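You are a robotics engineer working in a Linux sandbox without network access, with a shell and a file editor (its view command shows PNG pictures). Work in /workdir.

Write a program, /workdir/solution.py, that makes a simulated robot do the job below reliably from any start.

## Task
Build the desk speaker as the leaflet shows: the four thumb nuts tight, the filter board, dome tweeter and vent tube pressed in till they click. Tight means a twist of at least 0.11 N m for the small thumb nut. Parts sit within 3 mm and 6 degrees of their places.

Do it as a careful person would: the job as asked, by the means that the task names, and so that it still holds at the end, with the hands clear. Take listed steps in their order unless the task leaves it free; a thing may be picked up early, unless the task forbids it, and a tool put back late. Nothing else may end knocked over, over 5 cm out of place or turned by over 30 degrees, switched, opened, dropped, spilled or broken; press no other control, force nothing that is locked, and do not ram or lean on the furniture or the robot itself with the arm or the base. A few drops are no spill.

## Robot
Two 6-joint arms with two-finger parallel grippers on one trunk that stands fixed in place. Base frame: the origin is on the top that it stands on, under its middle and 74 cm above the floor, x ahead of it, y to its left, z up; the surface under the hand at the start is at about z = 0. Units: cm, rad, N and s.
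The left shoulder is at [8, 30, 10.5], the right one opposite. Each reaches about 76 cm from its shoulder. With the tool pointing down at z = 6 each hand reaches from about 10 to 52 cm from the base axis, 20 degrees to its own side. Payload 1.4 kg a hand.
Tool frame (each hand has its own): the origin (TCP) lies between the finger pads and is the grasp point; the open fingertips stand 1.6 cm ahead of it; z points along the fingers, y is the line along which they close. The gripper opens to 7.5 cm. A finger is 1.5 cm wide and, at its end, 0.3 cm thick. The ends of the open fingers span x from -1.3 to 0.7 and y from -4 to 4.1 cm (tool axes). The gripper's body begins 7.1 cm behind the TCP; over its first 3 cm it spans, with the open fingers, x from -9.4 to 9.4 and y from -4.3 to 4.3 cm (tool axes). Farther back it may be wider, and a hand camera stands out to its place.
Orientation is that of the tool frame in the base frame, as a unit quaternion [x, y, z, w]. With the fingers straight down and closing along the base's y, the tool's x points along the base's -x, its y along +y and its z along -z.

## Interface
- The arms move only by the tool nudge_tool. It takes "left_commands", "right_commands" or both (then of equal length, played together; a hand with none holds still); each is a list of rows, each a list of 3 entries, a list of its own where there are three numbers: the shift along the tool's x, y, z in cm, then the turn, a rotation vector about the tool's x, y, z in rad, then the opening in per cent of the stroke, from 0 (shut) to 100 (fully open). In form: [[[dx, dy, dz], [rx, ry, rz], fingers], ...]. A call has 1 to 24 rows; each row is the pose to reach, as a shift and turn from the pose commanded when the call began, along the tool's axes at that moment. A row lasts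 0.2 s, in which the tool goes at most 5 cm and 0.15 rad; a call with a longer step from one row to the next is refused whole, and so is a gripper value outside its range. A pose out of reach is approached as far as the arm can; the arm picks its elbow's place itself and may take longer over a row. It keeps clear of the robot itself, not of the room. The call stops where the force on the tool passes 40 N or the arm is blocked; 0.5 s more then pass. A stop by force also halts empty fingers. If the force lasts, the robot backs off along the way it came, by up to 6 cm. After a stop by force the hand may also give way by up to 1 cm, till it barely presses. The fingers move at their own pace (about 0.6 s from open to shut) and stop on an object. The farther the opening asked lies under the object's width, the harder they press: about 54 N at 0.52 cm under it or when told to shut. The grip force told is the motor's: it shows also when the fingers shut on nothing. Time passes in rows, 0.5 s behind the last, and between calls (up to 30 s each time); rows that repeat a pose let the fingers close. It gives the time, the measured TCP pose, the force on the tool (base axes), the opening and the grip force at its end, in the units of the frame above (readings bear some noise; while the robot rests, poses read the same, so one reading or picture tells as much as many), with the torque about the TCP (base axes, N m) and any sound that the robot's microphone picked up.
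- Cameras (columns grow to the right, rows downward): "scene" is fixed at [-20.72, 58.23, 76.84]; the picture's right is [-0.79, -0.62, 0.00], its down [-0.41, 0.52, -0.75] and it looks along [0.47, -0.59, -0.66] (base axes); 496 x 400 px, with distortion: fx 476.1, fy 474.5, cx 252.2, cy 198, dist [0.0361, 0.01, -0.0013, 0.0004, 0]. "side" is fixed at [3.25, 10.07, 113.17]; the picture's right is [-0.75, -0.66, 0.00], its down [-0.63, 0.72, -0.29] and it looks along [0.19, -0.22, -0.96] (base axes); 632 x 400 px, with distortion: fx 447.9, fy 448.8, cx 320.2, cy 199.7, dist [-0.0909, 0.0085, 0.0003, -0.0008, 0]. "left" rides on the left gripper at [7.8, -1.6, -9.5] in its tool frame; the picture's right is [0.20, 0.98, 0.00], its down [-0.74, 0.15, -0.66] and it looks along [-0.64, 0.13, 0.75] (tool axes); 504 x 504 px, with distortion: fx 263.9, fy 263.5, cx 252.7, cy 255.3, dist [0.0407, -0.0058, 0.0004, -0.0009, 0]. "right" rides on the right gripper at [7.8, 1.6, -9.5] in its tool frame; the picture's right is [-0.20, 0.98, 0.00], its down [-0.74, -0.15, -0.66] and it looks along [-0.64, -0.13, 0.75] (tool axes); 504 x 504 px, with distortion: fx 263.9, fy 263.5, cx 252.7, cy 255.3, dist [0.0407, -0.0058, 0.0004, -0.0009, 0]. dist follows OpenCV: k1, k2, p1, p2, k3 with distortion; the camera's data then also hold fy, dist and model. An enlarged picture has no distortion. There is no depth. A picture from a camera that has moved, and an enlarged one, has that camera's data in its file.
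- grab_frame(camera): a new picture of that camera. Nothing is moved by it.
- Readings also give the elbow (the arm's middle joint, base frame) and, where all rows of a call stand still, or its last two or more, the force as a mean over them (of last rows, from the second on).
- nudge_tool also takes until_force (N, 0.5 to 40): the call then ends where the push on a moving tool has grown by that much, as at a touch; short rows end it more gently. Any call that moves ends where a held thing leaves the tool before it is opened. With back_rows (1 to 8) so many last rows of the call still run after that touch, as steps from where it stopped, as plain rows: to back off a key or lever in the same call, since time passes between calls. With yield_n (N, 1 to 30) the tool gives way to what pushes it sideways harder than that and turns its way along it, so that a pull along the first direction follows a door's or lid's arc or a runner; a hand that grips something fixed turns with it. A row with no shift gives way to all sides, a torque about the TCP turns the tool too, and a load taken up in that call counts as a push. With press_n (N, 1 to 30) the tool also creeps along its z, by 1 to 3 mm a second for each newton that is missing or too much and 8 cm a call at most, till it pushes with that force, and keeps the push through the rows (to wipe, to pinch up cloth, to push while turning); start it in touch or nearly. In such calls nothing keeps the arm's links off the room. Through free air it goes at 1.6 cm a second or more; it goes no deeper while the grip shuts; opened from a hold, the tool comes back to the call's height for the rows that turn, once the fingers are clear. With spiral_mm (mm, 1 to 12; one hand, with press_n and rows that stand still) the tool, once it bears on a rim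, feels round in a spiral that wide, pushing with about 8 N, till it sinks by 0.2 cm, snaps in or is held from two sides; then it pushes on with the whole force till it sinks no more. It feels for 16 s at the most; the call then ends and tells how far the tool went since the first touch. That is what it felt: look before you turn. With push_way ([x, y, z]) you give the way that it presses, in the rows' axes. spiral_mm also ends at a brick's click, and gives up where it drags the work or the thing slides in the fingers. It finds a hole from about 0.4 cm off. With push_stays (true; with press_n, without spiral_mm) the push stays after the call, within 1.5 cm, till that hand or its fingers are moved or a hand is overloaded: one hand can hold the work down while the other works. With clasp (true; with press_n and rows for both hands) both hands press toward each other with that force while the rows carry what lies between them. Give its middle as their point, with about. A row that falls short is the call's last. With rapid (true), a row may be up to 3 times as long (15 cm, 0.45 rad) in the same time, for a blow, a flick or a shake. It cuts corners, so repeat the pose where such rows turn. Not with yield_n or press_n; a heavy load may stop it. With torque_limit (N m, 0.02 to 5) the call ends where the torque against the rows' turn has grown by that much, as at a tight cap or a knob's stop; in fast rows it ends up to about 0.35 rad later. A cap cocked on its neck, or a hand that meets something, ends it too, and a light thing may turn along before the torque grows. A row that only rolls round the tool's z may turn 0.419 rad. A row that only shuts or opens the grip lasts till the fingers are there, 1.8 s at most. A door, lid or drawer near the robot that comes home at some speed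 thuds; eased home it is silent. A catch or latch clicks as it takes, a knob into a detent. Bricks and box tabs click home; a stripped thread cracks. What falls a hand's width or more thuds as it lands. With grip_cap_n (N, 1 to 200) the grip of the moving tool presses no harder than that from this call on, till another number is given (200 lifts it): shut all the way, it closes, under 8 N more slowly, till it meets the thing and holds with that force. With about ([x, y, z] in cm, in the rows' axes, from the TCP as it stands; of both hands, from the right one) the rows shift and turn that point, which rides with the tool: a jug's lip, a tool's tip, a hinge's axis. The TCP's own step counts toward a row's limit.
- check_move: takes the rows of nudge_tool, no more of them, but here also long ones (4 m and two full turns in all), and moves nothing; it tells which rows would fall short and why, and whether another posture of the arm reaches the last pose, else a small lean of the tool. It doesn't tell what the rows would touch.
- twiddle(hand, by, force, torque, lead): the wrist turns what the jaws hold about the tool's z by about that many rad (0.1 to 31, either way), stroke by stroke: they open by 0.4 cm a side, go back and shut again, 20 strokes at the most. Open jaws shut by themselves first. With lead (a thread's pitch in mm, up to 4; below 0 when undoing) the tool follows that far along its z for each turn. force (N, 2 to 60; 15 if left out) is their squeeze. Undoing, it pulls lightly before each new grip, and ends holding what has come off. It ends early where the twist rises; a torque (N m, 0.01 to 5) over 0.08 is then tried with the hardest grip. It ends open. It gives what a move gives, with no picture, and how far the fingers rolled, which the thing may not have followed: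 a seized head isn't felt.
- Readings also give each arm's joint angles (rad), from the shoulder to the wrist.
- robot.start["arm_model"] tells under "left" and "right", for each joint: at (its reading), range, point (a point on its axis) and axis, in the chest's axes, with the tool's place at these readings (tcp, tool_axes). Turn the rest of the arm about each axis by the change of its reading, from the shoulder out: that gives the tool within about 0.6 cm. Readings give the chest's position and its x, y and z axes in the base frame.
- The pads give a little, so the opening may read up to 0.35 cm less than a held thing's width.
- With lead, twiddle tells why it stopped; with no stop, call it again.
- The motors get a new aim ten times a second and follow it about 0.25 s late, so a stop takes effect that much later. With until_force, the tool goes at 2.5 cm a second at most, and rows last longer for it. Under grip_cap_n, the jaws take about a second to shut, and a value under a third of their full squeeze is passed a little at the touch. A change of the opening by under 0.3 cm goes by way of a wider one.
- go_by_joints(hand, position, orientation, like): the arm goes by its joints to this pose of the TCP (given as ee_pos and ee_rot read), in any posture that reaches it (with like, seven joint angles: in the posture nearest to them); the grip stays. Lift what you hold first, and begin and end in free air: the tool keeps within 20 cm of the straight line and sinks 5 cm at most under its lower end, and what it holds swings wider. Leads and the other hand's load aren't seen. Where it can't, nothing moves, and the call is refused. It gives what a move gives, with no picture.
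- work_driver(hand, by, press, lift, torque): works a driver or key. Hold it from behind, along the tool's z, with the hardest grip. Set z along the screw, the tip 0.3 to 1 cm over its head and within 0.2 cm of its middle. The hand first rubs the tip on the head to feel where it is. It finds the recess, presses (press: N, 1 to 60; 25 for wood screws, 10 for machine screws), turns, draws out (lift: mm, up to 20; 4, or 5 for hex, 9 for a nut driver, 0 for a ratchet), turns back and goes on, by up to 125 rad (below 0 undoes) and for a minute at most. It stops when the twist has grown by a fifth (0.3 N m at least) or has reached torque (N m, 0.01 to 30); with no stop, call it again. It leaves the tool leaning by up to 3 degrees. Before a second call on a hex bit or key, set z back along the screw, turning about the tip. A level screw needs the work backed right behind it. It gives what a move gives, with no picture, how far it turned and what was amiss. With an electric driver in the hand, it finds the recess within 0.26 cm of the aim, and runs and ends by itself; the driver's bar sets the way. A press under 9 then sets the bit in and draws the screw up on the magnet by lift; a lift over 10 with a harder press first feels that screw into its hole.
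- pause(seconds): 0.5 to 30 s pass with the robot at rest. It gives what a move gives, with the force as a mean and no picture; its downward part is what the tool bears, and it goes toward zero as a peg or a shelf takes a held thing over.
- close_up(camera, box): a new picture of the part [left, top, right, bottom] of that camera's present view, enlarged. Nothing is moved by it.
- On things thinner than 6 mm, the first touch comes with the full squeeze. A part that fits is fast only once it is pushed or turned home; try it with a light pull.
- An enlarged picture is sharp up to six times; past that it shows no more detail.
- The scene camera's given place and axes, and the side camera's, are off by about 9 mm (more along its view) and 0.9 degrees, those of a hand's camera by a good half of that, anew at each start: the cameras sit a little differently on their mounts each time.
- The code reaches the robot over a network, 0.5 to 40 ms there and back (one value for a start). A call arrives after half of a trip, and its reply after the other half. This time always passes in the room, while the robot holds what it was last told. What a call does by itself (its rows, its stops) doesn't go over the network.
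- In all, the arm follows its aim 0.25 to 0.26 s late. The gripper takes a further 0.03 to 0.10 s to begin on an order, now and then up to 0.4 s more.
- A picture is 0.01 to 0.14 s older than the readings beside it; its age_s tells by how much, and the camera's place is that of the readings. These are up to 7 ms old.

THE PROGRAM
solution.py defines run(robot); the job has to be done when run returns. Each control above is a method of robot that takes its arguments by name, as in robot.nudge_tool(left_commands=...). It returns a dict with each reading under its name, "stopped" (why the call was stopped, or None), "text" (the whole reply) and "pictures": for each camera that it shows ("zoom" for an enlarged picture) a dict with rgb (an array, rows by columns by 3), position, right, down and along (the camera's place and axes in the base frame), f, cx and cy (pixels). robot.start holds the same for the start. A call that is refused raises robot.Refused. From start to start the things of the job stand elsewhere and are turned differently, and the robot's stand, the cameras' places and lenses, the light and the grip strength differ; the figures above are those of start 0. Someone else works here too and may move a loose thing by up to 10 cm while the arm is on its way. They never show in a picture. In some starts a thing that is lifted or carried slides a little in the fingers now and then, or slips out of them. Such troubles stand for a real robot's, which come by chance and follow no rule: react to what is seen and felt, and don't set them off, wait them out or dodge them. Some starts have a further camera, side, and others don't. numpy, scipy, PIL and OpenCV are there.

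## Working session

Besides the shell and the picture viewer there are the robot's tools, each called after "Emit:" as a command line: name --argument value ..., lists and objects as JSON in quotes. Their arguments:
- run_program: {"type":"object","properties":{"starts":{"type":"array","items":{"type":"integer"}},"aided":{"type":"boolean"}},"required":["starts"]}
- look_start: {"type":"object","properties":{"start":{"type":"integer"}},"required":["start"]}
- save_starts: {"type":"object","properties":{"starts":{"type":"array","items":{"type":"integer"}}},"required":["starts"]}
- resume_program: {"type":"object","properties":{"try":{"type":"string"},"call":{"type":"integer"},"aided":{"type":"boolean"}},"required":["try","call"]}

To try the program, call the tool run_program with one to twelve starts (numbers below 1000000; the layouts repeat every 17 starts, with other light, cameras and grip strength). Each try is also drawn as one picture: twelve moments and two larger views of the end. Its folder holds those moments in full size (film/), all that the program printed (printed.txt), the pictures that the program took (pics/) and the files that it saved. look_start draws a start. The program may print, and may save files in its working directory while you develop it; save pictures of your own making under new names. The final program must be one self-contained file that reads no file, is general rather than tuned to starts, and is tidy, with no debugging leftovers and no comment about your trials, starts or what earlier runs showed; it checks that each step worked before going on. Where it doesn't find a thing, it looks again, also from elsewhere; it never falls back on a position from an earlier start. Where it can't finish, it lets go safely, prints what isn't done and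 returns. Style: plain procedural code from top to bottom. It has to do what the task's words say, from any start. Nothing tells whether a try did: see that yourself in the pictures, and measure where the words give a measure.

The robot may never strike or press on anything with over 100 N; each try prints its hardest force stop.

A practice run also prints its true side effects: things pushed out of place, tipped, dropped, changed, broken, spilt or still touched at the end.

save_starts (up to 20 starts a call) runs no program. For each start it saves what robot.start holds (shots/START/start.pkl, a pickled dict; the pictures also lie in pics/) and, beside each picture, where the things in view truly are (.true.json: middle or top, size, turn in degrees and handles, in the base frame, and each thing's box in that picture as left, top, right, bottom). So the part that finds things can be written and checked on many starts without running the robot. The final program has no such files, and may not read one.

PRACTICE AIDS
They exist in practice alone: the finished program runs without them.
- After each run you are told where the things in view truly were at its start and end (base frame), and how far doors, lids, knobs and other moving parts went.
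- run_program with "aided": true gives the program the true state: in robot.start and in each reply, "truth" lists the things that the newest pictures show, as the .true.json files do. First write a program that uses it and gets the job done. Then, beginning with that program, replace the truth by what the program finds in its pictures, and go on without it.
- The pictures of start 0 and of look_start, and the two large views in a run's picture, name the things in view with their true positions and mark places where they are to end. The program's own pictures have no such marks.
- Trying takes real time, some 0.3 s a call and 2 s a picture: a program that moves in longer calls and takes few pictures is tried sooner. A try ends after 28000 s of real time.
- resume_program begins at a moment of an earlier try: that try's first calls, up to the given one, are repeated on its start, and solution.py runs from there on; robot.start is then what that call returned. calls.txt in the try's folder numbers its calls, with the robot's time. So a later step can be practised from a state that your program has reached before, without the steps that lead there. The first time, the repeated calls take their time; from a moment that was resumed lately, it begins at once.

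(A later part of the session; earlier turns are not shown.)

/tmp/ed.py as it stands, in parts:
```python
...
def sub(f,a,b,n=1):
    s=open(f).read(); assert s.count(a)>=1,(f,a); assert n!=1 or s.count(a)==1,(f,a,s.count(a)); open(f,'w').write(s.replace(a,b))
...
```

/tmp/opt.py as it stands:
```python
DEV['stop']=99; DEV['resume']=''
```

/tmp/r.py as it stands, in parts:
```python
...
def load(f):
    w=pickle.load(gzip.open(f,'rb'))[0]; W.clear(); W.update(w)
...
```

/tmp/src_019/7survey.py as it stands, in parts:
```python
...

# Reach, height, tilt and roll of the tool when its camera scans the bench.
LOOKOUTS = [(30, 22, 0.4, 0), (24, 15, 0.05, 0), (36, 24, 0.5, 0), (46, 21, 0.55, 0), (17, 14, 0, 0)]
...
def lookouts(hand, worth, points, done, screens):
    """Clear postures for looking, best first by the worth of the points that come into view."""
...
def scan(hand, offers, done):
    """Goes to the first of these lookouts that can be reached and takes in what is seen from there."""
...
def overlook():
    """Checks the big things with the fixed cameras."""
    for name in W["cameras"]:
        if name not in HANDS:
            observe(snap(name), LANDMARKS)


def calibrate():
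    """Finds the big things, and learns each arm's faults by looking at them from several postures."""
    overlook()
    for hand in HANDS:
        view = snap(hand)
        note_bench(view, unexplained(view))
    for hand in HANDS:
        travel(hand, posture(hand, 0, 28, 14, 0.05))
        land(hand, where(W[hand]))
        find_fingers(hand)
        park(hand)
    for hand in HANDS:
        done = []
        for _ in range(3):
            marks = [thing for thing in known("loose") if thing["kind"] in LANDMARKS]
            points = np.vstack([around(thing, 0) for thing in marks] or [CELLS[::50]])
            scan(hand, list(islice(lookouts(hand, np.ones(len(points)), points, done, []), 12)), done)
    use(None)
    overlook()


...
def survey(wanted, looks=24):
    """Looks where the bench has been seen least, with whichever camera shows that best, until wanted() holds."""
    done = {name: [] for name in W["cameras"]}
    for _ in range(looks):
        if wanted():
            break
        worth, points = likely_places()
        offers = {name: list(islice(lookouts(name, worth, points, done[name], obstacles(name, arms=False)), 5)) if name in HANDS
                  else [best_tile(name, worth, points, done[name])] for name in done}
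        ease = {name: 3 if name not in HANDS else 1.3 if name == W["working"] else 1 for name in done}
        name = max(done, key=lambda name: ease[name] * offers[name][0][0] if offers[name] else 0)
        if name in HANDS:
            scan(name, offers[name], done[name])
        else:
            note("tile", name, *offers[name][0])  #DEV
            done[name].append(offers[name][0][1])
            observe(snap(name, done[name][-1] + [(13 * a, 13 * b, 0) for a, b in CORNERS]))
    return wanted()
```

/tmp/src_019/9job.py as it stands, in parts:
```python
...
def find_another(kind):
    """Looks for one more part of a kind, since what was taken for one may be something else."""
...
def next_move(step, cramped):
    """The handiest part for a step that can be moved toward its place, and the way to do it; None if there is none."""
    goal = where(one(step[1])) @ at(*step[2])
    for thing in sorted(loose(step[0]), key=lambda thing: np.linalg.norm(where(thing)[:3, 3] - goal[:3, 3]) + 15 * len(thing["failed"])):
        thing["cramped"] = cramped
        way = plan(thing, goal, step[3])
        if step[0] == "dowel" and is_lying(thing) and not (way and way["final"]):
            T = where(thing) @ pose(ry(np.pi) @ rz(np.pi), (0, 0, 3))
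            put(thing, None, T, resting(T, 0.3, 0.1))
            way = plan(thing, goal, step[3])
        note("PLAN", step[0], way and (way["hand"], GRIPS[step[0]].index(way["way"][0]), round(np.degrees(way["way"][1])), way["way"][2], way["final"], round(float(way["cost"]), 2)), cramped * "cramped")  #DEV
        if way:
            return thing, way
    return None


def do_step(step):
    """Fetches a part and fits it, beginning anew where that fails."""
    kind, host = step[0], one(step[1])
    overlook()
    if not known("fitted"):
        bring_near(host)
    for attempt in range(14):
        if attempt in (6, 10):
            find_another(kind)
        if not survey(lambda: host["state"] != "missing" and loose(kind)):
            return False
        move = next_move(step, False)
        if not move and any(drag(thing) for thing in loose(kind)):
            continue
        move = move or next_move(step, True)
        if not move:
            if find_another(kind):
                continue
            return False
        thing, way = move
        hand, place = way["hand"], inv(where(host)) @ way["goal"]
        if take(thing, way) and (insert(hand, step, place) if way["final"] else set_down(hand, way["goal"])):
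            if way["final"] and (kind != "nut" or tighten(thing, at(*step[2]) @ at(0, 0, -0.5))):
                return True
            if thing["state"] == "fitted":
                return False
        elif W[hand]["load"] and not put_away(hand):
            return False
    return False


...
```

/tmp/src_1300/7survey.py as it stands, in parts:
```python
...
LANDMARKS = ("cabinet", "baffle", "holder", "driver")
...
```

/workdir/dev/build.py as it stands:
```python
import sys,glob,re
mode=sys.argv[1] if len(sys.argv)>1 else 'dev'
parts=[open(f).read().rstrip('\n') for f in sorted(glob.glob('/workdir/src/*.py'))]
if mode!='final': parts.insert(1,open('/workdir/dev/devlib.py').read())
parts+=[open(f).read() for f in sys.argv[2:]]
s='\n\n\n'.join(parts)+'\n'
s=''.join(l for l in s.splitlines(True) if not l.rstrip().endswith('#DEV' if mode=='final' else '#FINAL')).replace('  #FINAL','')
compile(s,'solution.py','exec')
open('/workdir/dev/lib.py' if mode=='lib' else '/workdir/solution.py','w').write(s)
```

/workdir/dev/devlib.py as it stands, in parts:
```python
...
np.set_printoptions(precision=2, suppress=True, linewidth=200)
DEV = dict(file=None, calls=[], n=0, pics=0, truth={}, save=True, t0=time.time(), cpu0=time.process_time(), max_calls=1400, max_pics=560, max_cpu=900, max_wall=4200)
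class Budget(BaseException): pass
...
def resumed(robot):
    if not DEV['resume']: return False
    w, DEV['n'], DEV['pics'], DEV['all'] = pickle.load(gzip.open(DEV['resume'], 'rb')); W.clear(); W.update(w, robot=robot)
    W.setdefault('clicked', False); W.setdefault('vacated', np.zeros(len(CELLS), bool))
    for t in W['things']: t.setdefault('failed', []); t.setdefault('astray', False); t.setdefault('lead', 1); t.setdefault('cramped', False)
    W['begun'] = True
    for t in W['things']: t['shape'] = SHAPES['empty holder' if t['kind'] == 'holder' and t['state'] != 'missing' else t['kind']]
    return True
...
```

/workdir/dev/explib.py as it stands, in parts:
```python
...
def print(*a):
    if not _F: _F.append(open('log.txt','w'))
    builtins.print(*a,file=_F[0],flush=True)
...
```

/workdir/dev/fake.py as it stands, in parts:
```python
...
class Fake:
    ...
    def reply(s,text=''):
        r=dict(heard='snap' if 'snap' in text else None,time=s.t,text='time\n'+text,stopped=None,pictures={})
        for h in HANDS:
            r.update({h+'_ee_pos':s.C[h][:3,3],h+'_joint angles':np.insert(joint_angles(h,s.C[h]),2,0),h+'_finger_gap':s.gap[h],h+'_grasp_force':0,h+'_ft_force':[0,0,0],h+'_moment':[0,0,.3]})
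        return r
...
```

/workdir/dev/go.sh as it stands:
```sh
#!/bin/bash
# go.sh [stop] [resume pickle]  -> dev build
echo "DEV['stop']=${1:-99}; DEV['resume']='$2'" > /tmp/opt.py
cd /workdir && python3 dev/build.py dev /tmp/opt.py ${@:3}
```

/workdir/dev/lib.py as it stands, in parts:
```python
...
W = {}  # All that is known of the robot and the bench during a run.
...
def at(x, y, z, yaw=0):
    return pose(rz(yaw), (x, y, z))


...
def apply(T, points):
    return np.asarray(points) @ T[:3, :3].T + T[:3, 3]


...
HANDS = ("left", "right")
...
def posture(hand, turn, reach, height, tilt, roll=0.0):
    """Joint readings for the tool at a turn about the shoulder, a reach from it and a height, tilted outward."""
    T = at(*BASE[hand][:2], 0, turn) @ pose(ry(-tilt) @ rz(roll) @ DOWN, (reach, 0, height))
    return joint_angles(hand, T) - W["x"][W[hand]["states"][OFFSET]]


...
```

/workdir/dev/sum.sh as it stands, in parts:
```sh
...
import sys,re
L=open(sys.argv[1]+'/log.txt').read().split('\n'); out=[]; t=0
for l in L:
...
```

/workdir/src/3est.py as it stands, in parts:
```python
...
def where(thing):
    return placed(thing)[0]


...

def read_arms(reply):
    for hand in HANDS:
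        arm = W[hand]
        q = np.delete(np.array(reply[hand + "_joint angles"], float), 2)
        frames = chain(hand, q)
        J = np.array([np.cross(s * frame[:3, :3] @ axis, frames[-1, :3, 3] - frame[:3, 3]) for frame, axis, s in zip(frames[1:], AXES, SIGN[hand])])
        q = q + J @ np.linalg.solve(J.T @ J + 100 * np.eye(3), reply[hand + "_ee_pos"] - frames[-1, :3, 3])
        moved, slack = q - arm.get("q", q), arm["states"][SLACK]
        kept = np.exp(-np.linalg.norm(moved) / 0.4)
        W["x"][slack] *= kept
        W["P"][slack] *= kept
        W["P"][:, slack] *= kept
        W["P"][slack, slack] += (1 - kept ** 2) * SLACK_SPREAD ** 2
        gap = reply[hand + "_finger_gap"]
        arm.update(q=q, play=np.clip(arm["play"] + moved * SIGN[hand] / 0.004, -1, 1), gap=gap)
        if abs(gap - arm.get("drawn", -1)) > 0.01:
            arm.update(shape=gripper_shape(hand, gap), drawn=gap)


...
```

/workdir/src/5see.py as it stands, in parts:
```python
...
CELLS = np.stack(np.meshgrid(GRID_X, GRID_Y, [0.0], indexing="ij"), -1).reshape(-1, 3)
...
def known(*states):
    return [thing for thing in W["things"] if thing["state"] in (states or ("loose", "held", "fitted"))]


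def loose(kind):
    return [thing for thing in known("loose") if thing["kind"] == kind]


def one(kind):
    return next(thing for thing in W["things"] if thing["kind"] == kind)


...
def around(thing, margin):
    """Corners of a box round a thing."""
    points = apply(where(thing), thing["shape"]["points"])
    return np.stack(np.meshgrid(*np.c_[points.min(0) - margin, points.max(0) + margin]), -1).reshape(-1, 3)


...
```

```bash
cd /workdir; for f in runs/01[4-9]_start*/log.txt; do grep -A1 -H "dropped" $f | grep -E "lost" | sed 's#runs/##; s#/log.txt##' | cut -c1-100; done; echo; dev/sum.sh 019 | cut -c1-520
```

```text
014_start55-[205] lost dowel [26.87 14.45  5.74]
014_start55-[858] lost baffle [51.85 60.66  4.04]
014_start58-[279] lost baffle [23.54 -4.92  7.81]
014_start59-[70] lost board [33.32 17.66  2.53]
014_start60-[369] lost baffle [67.27 22.28  3.9 ]
014_start60-[467] lost baffle [32.7  53.85  3.33]
014_start61-[65] lost board [ 44.14 -20.37   3.33]
014_start63-[257] lost driver [16.43 42.6   3.89]
017_start86-[262] lost baffle [32.44 18.2  10.28]
018_start103-[141] lost dowel [39.07 42.08  5.19]
018_start106-[327] lost baffle [52.62 60.69  4.49]
018_start106-[587] lost tube [39.18 44.75  5.35]
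018_start116-[49] lost board [43.23 17.72  9.6 ]
018_start121-[89] lost board [  2.35 -15.1    3.96]
019_start122-[47] lost board [ 41.86 -22.21   7.7 ]
019_start136-[223] lost baffle [28.62 31.22  4.14]

122 BEGIN ,,,,,,|0:r16s dropped(board)  lost(board) .r16sep?|1:r0sep+|2:r0ep+!+|3:r0ep+|4:r8ep+|5:r8ep+|6:r0sep+|7:l8sep+|8:l8sep+|9:r0ep+[r-8 4.5]ttT|10:r0ep?[r-8 4.6]ttT|11:r0ep+[r0 4.2]tttT|12:r0 lost(nut) r0ep+[r0 4.2]ttT|13:r8ssep+|14:l0sep+ || t=985.7 calls [498] rss 203 cpu 107 wall 2385
123 BEGIN s,,,s,,,s.......|0:l0*ep?|1:r16>sl8sep+|2:l0eep+!+|3:l-8sep+|4:l24sep+|5:l24ep+|6:l32ep+|7:l44s SLID(baffle) sseep+|8:l0sep+|9:l0sep+[l-8 4.5]ttT|10:l0sep+[l0 4.2]ttT|11:l0ep+[l-8 4.5]ttT|12:l24sep+[l0 4.2]tttT|13:l0ep+|14:l0ep+ || t=953.5 calls [503] rss 201 cpu 116 wall 2378
124 BEGIN sss,s,,s,,,..|0:l16ssseep+|1:r16ep?!?|2:r0eep+!+|3:r8ep+|4:r24ssep+|5:r0ep+|6:r8sep+|7:l8sep+|8:l0seps+|9:r16eeeeeeeel0sssep+[l-8 4.5]tttT|10:r16eps+[l0 4.2]tttT|11:r8eep+[r0 4.1]ttT|12:r24eeep+[l0 4.1]sttT|13:r8ep+!+|14:l8ssep+ || t=1200.7 calls [625] rss 202 cpu 135 wall 2697
126 BEGIN ,,,,,,|0:r24>ssr0seep+|1:r16sep+|2:r0eps+!+|3:r0*ss*eep+|4:r0ep+|5:r0ep+|6:r8s SLID(dowel) eep+|7:l8sssep+|8:l8ssep+|9:r0ep+[r-8 4.5]ttT|10:r24eep+[r0 4.2]ttT|11:r0ep+[r-8 4.5]ttT|12:r0ssep+[r0 4.1]ttT|13:r8seps+!+|14:l8sep+ || t=1027.3 calls [537] rss 204 cpu 106 wall 2456
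127 BEGIN ,,,,,,........|0:r8>l0sep?|1:l24sep+|2:l0ep+!+|3:l0ep+|4:l0ep+|5:l0ep+|6:l16ep+|7:l8ssep+|8:l0sep+|9:l0ep+[l0 4.2]ttT|10:l0ep+[l-8 4.3]ttT|11:l32 lost(nut) l32ssep+[l0 4.2]ttT|12:l44seep+[l0 4.2]ttT|13:l8ep+|14:l8ep+s || t=993.9 calls [511] rss 203 cpu 128 wall 2450
128 BEGIN ~,,,s,,,s.|0:l0ep+|1:l24 MAKEWAY(right) **s**ep+|2:r-24sr-24seep+!+|3:l0ep+|4:l8 MAKEWAY(right) sep+|5:l-16**ep+|6:l8 MAKEWAY(right) ep+|7:l32>sssl8ssssep+|8:l0ssep+|9:l0ep+[l-8 4.7]tttT|10:l16ep+[l-8 4.5]ttT|11:l24 MAKEWAY(right) ep+[l0 1.6]ttT|12:l32 MAKEWAY(right) seeep+[l-8 4.6]ttT|13:l16ep+|14:l24ep+ || t=1113.1 calls [572] rss 205 cpu 163 wall 2750
129 BEGIN ,,,,,,......|0:r0>sl0sseep+|1:l24sep+|2:l0ep+!+|3:l0ep+|4:l0ep+|5:l8s SLID(dowel) sep+|6:l24seps+|7:l16sssep+|8:l0sep+|9:l0*ep+[l0 4.2]tttT|10:l0ep+[l-8 4.5]ttT|11:l24seep+[l-8 4.3]ttT|12:r32ssssseep+[l0 4.2]ttT|13:l8ep+!+|14:l0ssep+!+ || t=1043.4 calls [544] rss 198 cpu 117 wall 2529
131 BEGIN s,,,,,,s.....|0:r16ssseep+|1:l24sep+|2:l0sep+!+|3:l0ep+|4:l8ep+|5:l16ep+|6:r48eep+|7:l24sssep+|8:l0sssep+|9:l0ep+[l0 4.3]ttT|10:l16sep+[l-8 4.3]ttT|11:l16sep+[l-8 4.5]ttT|12:l36ssep+[l0 4.2]ttT|13:l0ep+|14:l0ssep+!+s || t=962.6 calls [510] rss 200 cpu 108 wall 2425
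132 BEGIN ~*s,,,,s,, lost(board) .....,...s,.,.s,|0: BRING  LEANT s LEANT s lost(cabinet) .. LEANT s,.. LEANT , BRING  LEANT s lost(cabinet) .. LEANT s,. LEANT ,... LEANT s,. BRING  LEANT  lost(cabinet) .. LEANT ,.. LEANT ,.. LEANT , BRING(none) ... LEANT ,. LEANT  LEANT s,.,.s,s,,s,ss,...s, FLIP(cabinet) s,s, MAKEWAY(right) ss,.s,s, FAILED(0) |1: BRING ss lost(cabinet) ..,..s,.....,s,,.s MAKEWAY(right) ss,.,..s, MAKEWAY(left) s,.,......s,,s,. LEANT s LEANT , LEANT  LEANT , MAKEWAY(right)  LEANT  LEANT *ss,*,,s,s,.
133 BEGIN ,,, lost(ring) ,,,....,|0:l8seep+|1:l0ep+|2:l0ep+!+|3:l0ep+|4:l0ep+|5:l32ep+|6:r24>l0ep+|7:l16sep+|8:l0ssep+|9:l-8ep+[l-8 4.5]ttT|10:l0ep+[l-8 4.6]tttT|11:l16sep+[l-8 4.5]ttttT|12:r36>sl0sep+[l-8 4.5]ttT|13:l8ep+|14:l0ep+ || t=997.2 calls [520] rss 202 cpu 116 wall 2423
136 BEGIN ,,,,,,|0:r16ssep?|1:r16sep+|2:r0ep+!+|3:r0 SLID(dowel) ep+|4:r0*ep+|5:r16* SLID(dowel)  SLID(dowel) eeep+|6:r0ep+|7:l8 MAKEWAY(right)  dropped(baffle)  lost(baffle) .NOPLAN DRAG(none) NOPLAN FAILED(7)  || t=362.8 calls [225] rss 202 cpu 69 wall 765
138 BEGIN ,,,,,,.|0: BRING  BRING  BRING s*ss SLID(cabinet) sl8 MAKEWAY(right) **ep+|1:r-16>**l8sep+|2:l0eep+!+|3:l0ep+|4:l8 MAKEWAY(right) ep+|5:r40>*l0ep+|6:l24 MAKEWAY(right) ep?|7:r24>ssl24s MAKEWAY(right) sssep+|8:NOPLAN DRAG sl48s*seeeeeeee*sssl8ss SLID(driver) ep+|9:l0sep+[l0 4.2]ttT|10:l0ep+[l0 4.3]ttT|11:l24eep?[l0 4.2]tttT|12:l32sep+[l0 4.3]tttttT|13:l24sep+!+|14:NOPLAN DRAG ssr36>sssl0ssep+ || t=1406.1 calls [735] rss 201 cpu 181 wall 2932
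```

```bash
cd /workdir; sed -n 576,595p runs/019_start136/log.txt | cut -c1-210; echo; grep -B12 "dropped baffle" runs/018_start106/log.txt | cut -c1-200; echo; grep -B8 "dropped baffle" runs/017_start86/log.txt | cut -c1-200; head -5 runs/019_start136/calls.txt | cut -c1-300
```

```text
[213] PLAN baffle ('left', 0, 8, 0, True, 1.57) 
[213] travel right [-0.69 -0.18  1.48  1.2   1.59  0.02] 52
[214] nudge_tool right t=340.0 rows 20  at [ 28.61 -49.29  25.92] lag [-0.   -0.17  0.45] F [-0.1, -0.1, -0.2] gap 2.07 0.0 
[214] travel left [ 0.1  -0.27  2.28  1.02  1.45 -1.2 ] 40
[215] nudge_tool left t=344.2 rows 18  at [26.39 29.98  6.25] lag [ 0.35 -0.06  0.19] F [2.8, 0.4, 1.4] gap 6.85 0.0 
[216] fit left pic84 baffle loose share 0.79 col 1.00 blur 9.7 d [ 0.35 -0.25  0.02] [-0.2 -0.3 -0.2]
[217] nudge_tool left t=347.3 rows 12  at [26.52 29.68  2.28] lag [ 0.2  -0.01  0.11] F [-0.2, -0.4, -0.4] gap 6.85 0.1 
[218] fit left pic85 baffle loose share 0.81 col 1.00 blur 2.4 d [-0.01 -0.11 -0.01] [-0.1 -0.1  0.2]
[219] nudge_tool left t=349.7 rows 9  at [26.73 29.66  2.01] lag [ 0.02 -0.01 -0.01] F [-0.2, 0.4, -1.3] gap 6.85 0.1 
[219] settle [ 0.02 -0.01 -0.01] [-0.17  0.13 -0.2 ]
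[220] nudge_tool left t=350.8 rows 2  at [26.68 29.71  2.01] lag [ 0.05 -0.05 -0.  ] F [-0.5, -0.8, -0.1] gap 5.63 53.4 
[221] nudge_tool left t=352.3 rows 5  at [26.48 29.72  5.64] lag [ 0.2  -0.    0.36] F [-0.3, -0.2, -2.2] gap 5.71 0.2 
[222] fit left pic86 baffle held share 0.21 col 0.73 blur 3.3 d [-0.06  0.21  0.11] [0.3 0.8 0.3]
[222] fit left pic86 baffle held share 0.00 col 0.00 blur 10.0 d [0. 0. 0.] [0. 0. 0.]
[222] MAKEWAY right
[222] travel left [ 1.35  0.64  0.98  1.49  1.41 -1.49] 68
[223] nudge_tool left t=354.8 rows 19  at [26.64 29.68  5.84] lag [ -9.65 -41.45   5.93] F [0.8, -0.4, 0.2] gap 0.0 41.8 stopped in row 1 (left hand): the held thing left the tool; th
[223] travel left [ 1.35  0.64  0.98  1.49  1.41 -1.49] 67
[223] dropped baffle
[223] lost baffle [28.62 31.22  4.14]

[319] nudge_tool left t=541.3 rows 19  at [51.08 58.93  6.52] lag [-0.21 -0.01 -0.32] F [1.6, 2.7, 0.7] gap 6.92 0.1 
[320] fit left pic116 baffle loose share 0.81 col 1.00 blur 4.3 d [0.01 0.08 0.02] [ 0.2 -0.1 -0.1]
[321] nudge_tool left t=544.2 rows 11  at [51.97 58.41  2.52] lag [0.07 0.02 0.53] F [-4.1, -4.4, -1.4] gap 6.92 0.1 
[322] fit left pic117 baffle loose share 0.72 col 1.00 blur 1.4 d [-0.04 -0.15  0.01] [ 0.1 -0.   0.1]
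[323] nudge_tool left t=546.6 rows 9  at [52.21 58.33  3.07] lag [-0.06 -0.03 -0.44] F [-1.6, -1.7, -1.9] gap 6.92 0.1 
[323] settle [-0.07 -0.04 -0.42] [ 0.08  0.01 -0.3 ]
[324] nudge_tool left t=548.9 rows 9  at [52.25 58.18  2.69] lag [-0.12  0.11 -0.06] F [-3.1, -2.9, -0.6] gap 6.92 0.1 
[324] settle [-0.11  0.11 -0.04] [-0.06  0.1  -0.07]
[325] nudge_tool left t=551.2 rows 9  at [52.14 58.33  2.55] lag [ 0.05 -0.13  0.11] F [-5.9, -6.2, -0.5] gap 6.92 0.0 
[325] settle [ 0.   -0.04  0.1 ] [ 0.05 -0.14 -0.03]
[326] nudge_tool left t=552.8 rows 2  at [52.34 58.33  3.04] lag [-0.18 -0.   -0.53] F [1.9, 1.9, 1.3] gap 5.44 49.5 
[327] nudge_tool left t=554.6 rows 5  at [52.27 58.46  6.71] lag [ 0.08 -0.14  0.38] F [2.0, 2.3, 1.1] gap 0.0 36.0 stopped in row 5 (left hand): the held thing left the tool; th
[327] dropped baffle

[258] nudge_tool left t=410.9 rows 14  at [39.09 35.07 28.16] lag [0.46 0.05 0.94] F [4.6, 0.0, 2.8] gap 3.09 51.8 
[259] nudge_tool left t=413.5 rows 14  at [19.25 22.78 21.56] lag [ 6.37 -4.97 -9.76] F [-0.4, -0.5, -1.4] gap 0.0 40.4 stopped in row 11 (left hand): the arm was blocked; the comman the left upper ar
[259] travel left [ 0.62 -0.34  2.13  1.05  1.83  0.67] 19
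[260] nudge_tool left t=415.3 rows 6  at [25.85 18.13 12.17] lag [-0.13 -0.17 -0.51] F [0.6, 0.9, 1.4] gap 0.0 40.0  stops so far: 1
[261] fit left pic106 cabinet loose share 0.35 col 0.94 blur 2.0 d [ 0.03  0.14 -0.04] [ 0.   0.1 -0.5]
[261] fit left pic106 cabinet loose share 0.35 col 0.93 blur 15.7 d [ 0.03  0.16 -0.03] [-0.  -0.  -0.7]
[261] fit left pic106 cabinet loose share 0.07 col 0.90 blur 76.6 d [-1.74 -1.49  0.02] [-0.   0.  17.6]
[262] fit scene pic107 cabinet loose share 0.42 col 0.98 blur 1.0 d [-0.02  0.04  0.  ] [ 0.  0. -0.]
[262] dropped baffle
1 1.0 s pause
2 1.1 s grab_frame
3 6.5 s grab_frame
4 8.9 s grab_frame
5 9.4 s grab_frame
```

```bash
cd /workdir; ls runs/019_start136/ | grep -v -E "^f[0-9]|^ck"; ls runs/019_start136/pics | tail -6; ls runs/019_start136/film 2>/dev/null | tail -3; grep -n "FOUND baffle\|end baffle" runs/019_start136/log.txt; python3 - <<'P'
import cv2,glob,numpy as np
fs=sorted(glob.glob('/workdir/runs/019_start136/pics/*.png'))[-4:]
ims=[cv2.resize(cv2.imread(f),(420,420)) for f in fs]
cv2.imwrite('/tmp/a.png',np.hstack(ims)); print(fs)
P
```

```text
calls.pkl
calls.txt
film
film.png
fits.pkl
log.txt
pics
printed.txt
solution.py
250_zoom.json
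250_zoom.png
255_zoom.json
255_zoom.png
257_zoom.json
257_zoom.png
09_257s.png
10_305s.png
11_363s.png
51:[3] FOUND baffle [29.24 31.62  0.85] yaw -176 
606:[224] FOUND baffle [28.57 30.86 -0.17] yaw -176 
614:[225] end baffle loose [28.57 30.86 -0.17] 
['/workdir/runs/019_start136/pics/248_zoom.png', '/workdir/runs/019_start136/pics/250_zoom.png', '/workdir/runs/019_start136/pics/255_zoom.png', '/workdir/runs/019_start136/pics/257_zoom.png']
```

View /tmp/a.png

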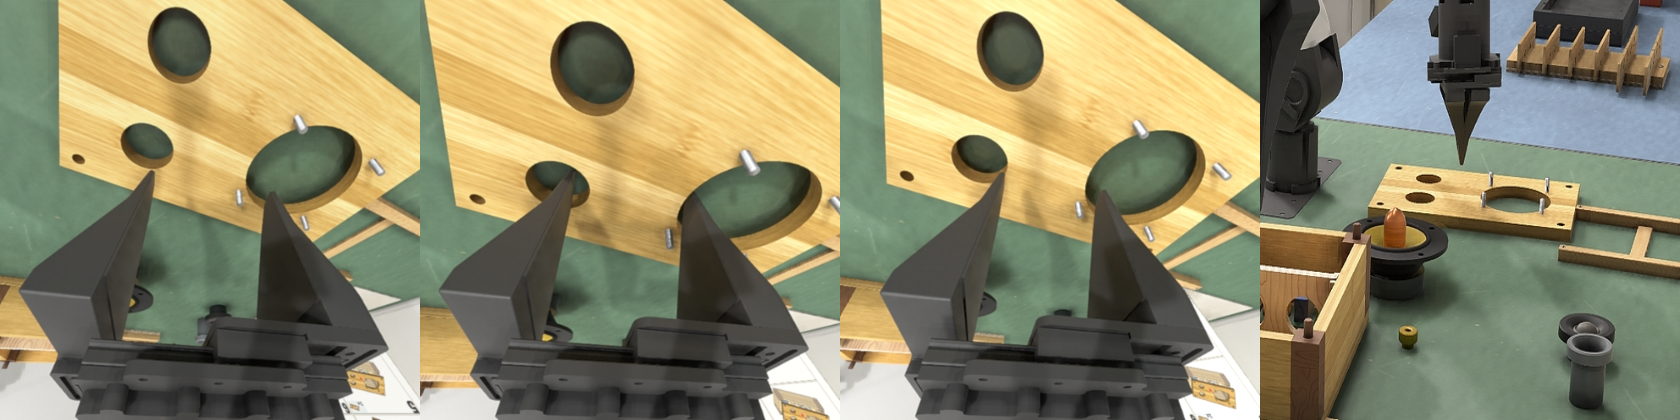

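```bash
cd /workdir; cat > /tmp/e1.py <<'P'
exec(open('/tmp/ed.py').read())
sub('7survey.py','''def calibrate():
''','''def study(hand, things, done):
    """Looks at things from one more posture."""
    points = np.vstack([around(thing, 0) for thing in things] or [CELLS[::50]])
    scan(hand, list(islice(lookouts(hand, np.ones(len(points)), points, done, []), 12)), done)


def calibrate():
''')
sub('7survey.py','''            marks = [thing for thing in known("loose") if thing["kind"] in LANDMARKS]
            points = np.vstack([around(thing, 0) for thing in marks] or [CELLS[::50]])
            scan(hand, list(islice(lookouts(hand, np.ones(len(points)), points, done, []), 12)), done)
''','''            study(hand, [thing for thing in known("loose") if thing["kind"] in LANDMARKS], done)
''')
sub('7survey.py','''        if wanted():
            break
        worth''','''        if wanted() or W["time"] > PATIENCE:
            break
        worth''')
sub('7survey.py','''# Reach, height, tilt and roll''','''# The seconds after which the job is given up.
PATIENCE = 2400
# Reach, height, tilt and roll''')
sub('3est.py','''def read_arms(reply):
    for hand in HANDS:''','''def read_arms(reply):
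    W["time"] = reply["time"]
    for hand in HANDS:''')
sub('9job.py','''        thing["cramped"] = cramped
''','''        thing["cramped"] = cramped
        if thing["on"] is None:
            thing["T"] = at(0, 0, max(0, -apply(where(thing), thing["shape"]["points"])[:, 2].min())) @ thing["T"]
''')
sub('9job.py','''    kind, host = step[0], one(step[1])
    overlook()''','''    kind, host, studied = step[0], one(step[1]), {hand: [] for hand in HANDS}
    overlook()''')
sub('9job.py','''        if not survey(lambda: host["state"] != "missing" and loose(kind)):
            return False''','''        if W["time"] > PATIENCE or not survey(lambda: host["state"] != "missing" and loose(kind)):
            return False''')
sub('9job.py','''        if not move:
            if find_another(kind):
                continue
            return False
''','''        if not move:
            if len(studied["left"] + studied["right"]) < 4:
                for hand in HANDS:
                    study(hand, loose(kind), studied[hand])
            elif not find_another(kind):
                return False
            continue
''')
P
python3 /tmp/e1.py; python3 dev/build.py lib; grep -n "def \|^[A-Za-z]" dev/fake.py | head -40; cat /tmp/t9.py; python3 - <<'P'
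import pickle
c=pickle.load(open('/workdir/runs/019_start136/calls.pkl','rb'))
for name,a,r in c[:4]+c[-3:]: print(name,'time' in r,'left_ee_pos' in r)
P
```

```text
2:import sys,pickle,gzip,time; sys.path.insert(0,'/workdir/dev')
3:import lib; from lib import *
4:lib.DEV['file']=sys.stdout; lib.DEV['save']=False; lib.DEV['max_pics']=lib.DEV['max_calls']=10**6
5:class Fake:
7:    def __init__(s,start): s.start=start; s.t=0; s.C={}; s.gap={}; s.rows=0
8:    def sync(s):
10:    def reply(s,text=''):
15:    def pause(s,seconds):
19:    def nudge_tool(s,left_commands=None,right_commands=None,**o):
29:    def check_move(s,**k): return dict(text='every row is in reach')
31:def blind():
35:    def take(thing,way): W['robot'].width=way['width']-.1; return _take(thing,way)
37:def from_ck(f):
40:def why(hand,q,points=None,bodies=None):
51:class Stop(BaseException): pass
52:def stop_at_no_route():
54:    def route(hand,goal,m):
import sys; sys.path.insert(0,'/workdir/dev')
from fake import *
import fake
from truth import things, SHORT
first=True
for run in sys.argv[1:]:
    s=int(run.split('start')[1])
    if first: from_ck(f'/workdir/runs/{run}/ck0.pkl'); first=False; _drag=lib.drag; lib.drag=lambda t:(setattr(W['robot'],'width',.6),_drag(t))[1]
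    else:
        fake.blind=lambda:None; from_ck(f'/workdir/runs/{run}/ck0.pkl')
    f=f'/tmp/fake_{run}.txt'; lib.DEV['file']=open(f,'w'); lib.DEV['n']=0; lib.DEV['cpu0']=time.process_time()
    lib.snap=lambda name,*a:dict(camera=W['cameras'][name])
    if s%17==13 and len(loose('dowel'))<4:
        th=next(x for x in known('missing') if x['kind']=='dowel'); put(th,None,at(-5.7,-4.6,0),[.05]*3+[.002]*3); th['state']='loose'
    print(s,'L%d'%(s%17),[t['kind'] for t in known('missing')],end=' ')
    for k,step in enumerate(STEPS):
        t=time.time(); ok=lib.do_step(step); print(f"{step[0][:3]}{'' if ok else '!!'}{time.time()-t:.0f}",end=' ',flush=True)
    txt=open(f).read(); print('| noroute',txt.count('no route'),'explore',txt.count('explore'),'makeway',txt.count('MAKEWAY'),'plans',txt.count('PLAN'),flush=True)
pause True True
grab_frame False False
grab_frame False False
grab_frame False False
nudge_tool True True
close_up False False
nudge_tool True True
```

```bash
cd /workdir; cat > /tmp/e1.py <<'P'
exec(open('/tmp/ed.py').read())
sub('9job.py','''    kind, host, studied = step[0], one(step[1]), {hand: [] for hand in HANDS}''','''    kind, host, stuck, studied = step[0], one(step[1]), 0, {hand: [] for hand in HANDS}''')
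sub('9job.py','''            if len(studied["left"] + studied["right"]) < 4:
''','''            stuck += 1
            if stuck < 3:
''')
P
python3 /tmp/e1.py; sed -i "s/W.setdefault('clicked', False);/W.setdefault('time', 0); W.setdefault('clicked', False);/" dev/devlib.py; python3 dev/build.py lib; sed -n 5,39p dev/fake.py; timeout 500 python3 /tmp/t9.py 018_start115 017_start98 2>&1 | tail -5
```

```text
class Fake:
    class Refused(Exception): pass
    def __init__(s,start): s.start=start; s.t=0; s.C={}; s.gap={}; s.rows=0
    def sync(s):
        for h in HANDS: s.C[h]=chain(h,W[h]['q'])[-1]; s.gap[h]=W[h]['gap']; W[h]['aimed']=s.C[h].copy()
    def reply(s,text=''):
        r=dict(heard='snap' if 'snap' in text else None,time=s.t,text='time\n'+text,stopped=None,pictures={})
        for h in HANDS:
            r.update({h+'_ee_pos':s.C[h][:3,3],h+'_joint angles':np.insert(joint_angles(h,s.C[h]),2,0),h+'_finger_gap':s.gap[h],h+'_grasp_force':0,h+'_ft_force':[0,0,0],h+'_moment':[0,0,.3]})
        return r
    def pause(s,seconds):
        if not s.C:
            for h in HANDS: s.C[h]=chain(h,np.delete(np.array(s.start[h+'_joint angles'],float),2))[-1]; s.gap[h]=7.5
        return s.reply()
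    def nudge_tool(s,left_commands=None,right_commands=None,**o):
        h='left' if left_commands else 'right'; rows=left_commands or right_commands; assert len(rows)<=24
        prev=np.eye(4); k=3 if o.get('rapid') else 1
        for r in rows:
            T=twist(np.r_[r[0],r[1]]); d=untwist(inv(prev)@T); prev=T; assert 0<=r[2]<=100
            assert np.linalg.norm(d[:3])<=5*k and np.linalg.norm(d[3:])<=.15*k,d
            q=joint_angles(h,s.C[h]@T)
            if joint_room(q)<-0.01: print('!!! beyond limits',h,q)
        s.C[h]=s.C[h]@T; s.t+=.2*len(rows)+.5; s.gap[h]=r[2]*.075 or s.width
        return s.reply('heard: snap' if 'until_force' in o else '')
    def check_move(s,**k): return dict(text='every row is in reach')
    width=1.7
def blind():
    lib.snap=lambda *a:dict(); lib.sight=lambda *a,**k:True; lib.observe=lambda *a:None
    lib.check_load=lambda *a:True
    _take=lib.take
    def take(thing,way): W['robot'].width=way['width']-.1; return _take(thing,way)
    lib.take=take
def from_ck(f):
    w=pickle.load(gzip.open(f,'rb'))[0]; W.clear(); W.update(w); W.setdefault('disturbed',False); W.setdefault('vacated',np.zeros(len(CELLS),bool)); W['begun']=True; W['robot']=Fake(None); W['robot'].sync(); blind(); lib.DEV["file"]=open("/dev/null","w"); map_bench()
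    for t in W['things']: t['shape']=SHAPES['empty holder' if t['kind']=='holder' and t['state']!='missing' else t['kind']]; t['failed']=[]; t['cramped']=False; t.setdefault('astray',False)
115 L13 [] boa6 rin1 bra0 dow0 dow0 dow1 dow15 baf1 dri1 nut1 nut1 nut1 nut11 tub1 twe1 | noroute 0 explore 5 makeway 3 plans 21
98 L13 [] boa6 rin1 bra0 dow0 dow1 dow1 dow13 baf1 dri1 nut1 nut2 nut1 nut9 tub1 twe1 | noroute 0 explore 5 makeway 3 plans 21
```

```bash
cd /workdir; for d in runs/019_start*; do echo $d $(stat -c %y $d/solution.py | cut -c12-19) $(stat -c %y $d/ck0.pkl | cut -c12-19) $(stat -c %y $d/log.txt | cut -c12-19); done; dev/go.sh; rm -rf /tmp/src_020; cp -r src /tmp/src_020; df -h /workdir | tail -1; du -sh runs
```

```text
runs/019_start122 20:05:49 20:08:02 20:45:36
runs/019_start123 20:05:31 20:08:17 20:45:11
runs/019_start124 20:05:29 20:07:39 20:50:27
runs/019_start126 20:05:15 20:07:16 20:46:12
runs/019_start127 20:05:48 20:08:46 20:46:40
runs/019_start128 20:05:16 20:08:01 20:51:06
runs/019_start129 20:05:31 20:08:07 20:47:42
runs/019_start131 20:05:14 20:07:34 20:45:40
runs/019_start132 20:05:52 20:10:51 21:09:16
runs/019_start133 20:05:47 20:08:34 20:46:11
runs/019_start136 20:05:15 20:07:21 20:18:01
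runs/019_start138 20:05:34 20:07:38 20:54:28
/dev/vda        252G  7.1G   75G   9% /
5.6G	runs
```

```bash
cd /workdir; sed -i 's/max_wall=4200/max_wall=3600/' dev/devlib.py; dev/go.sh
```

```text
(no output)
```

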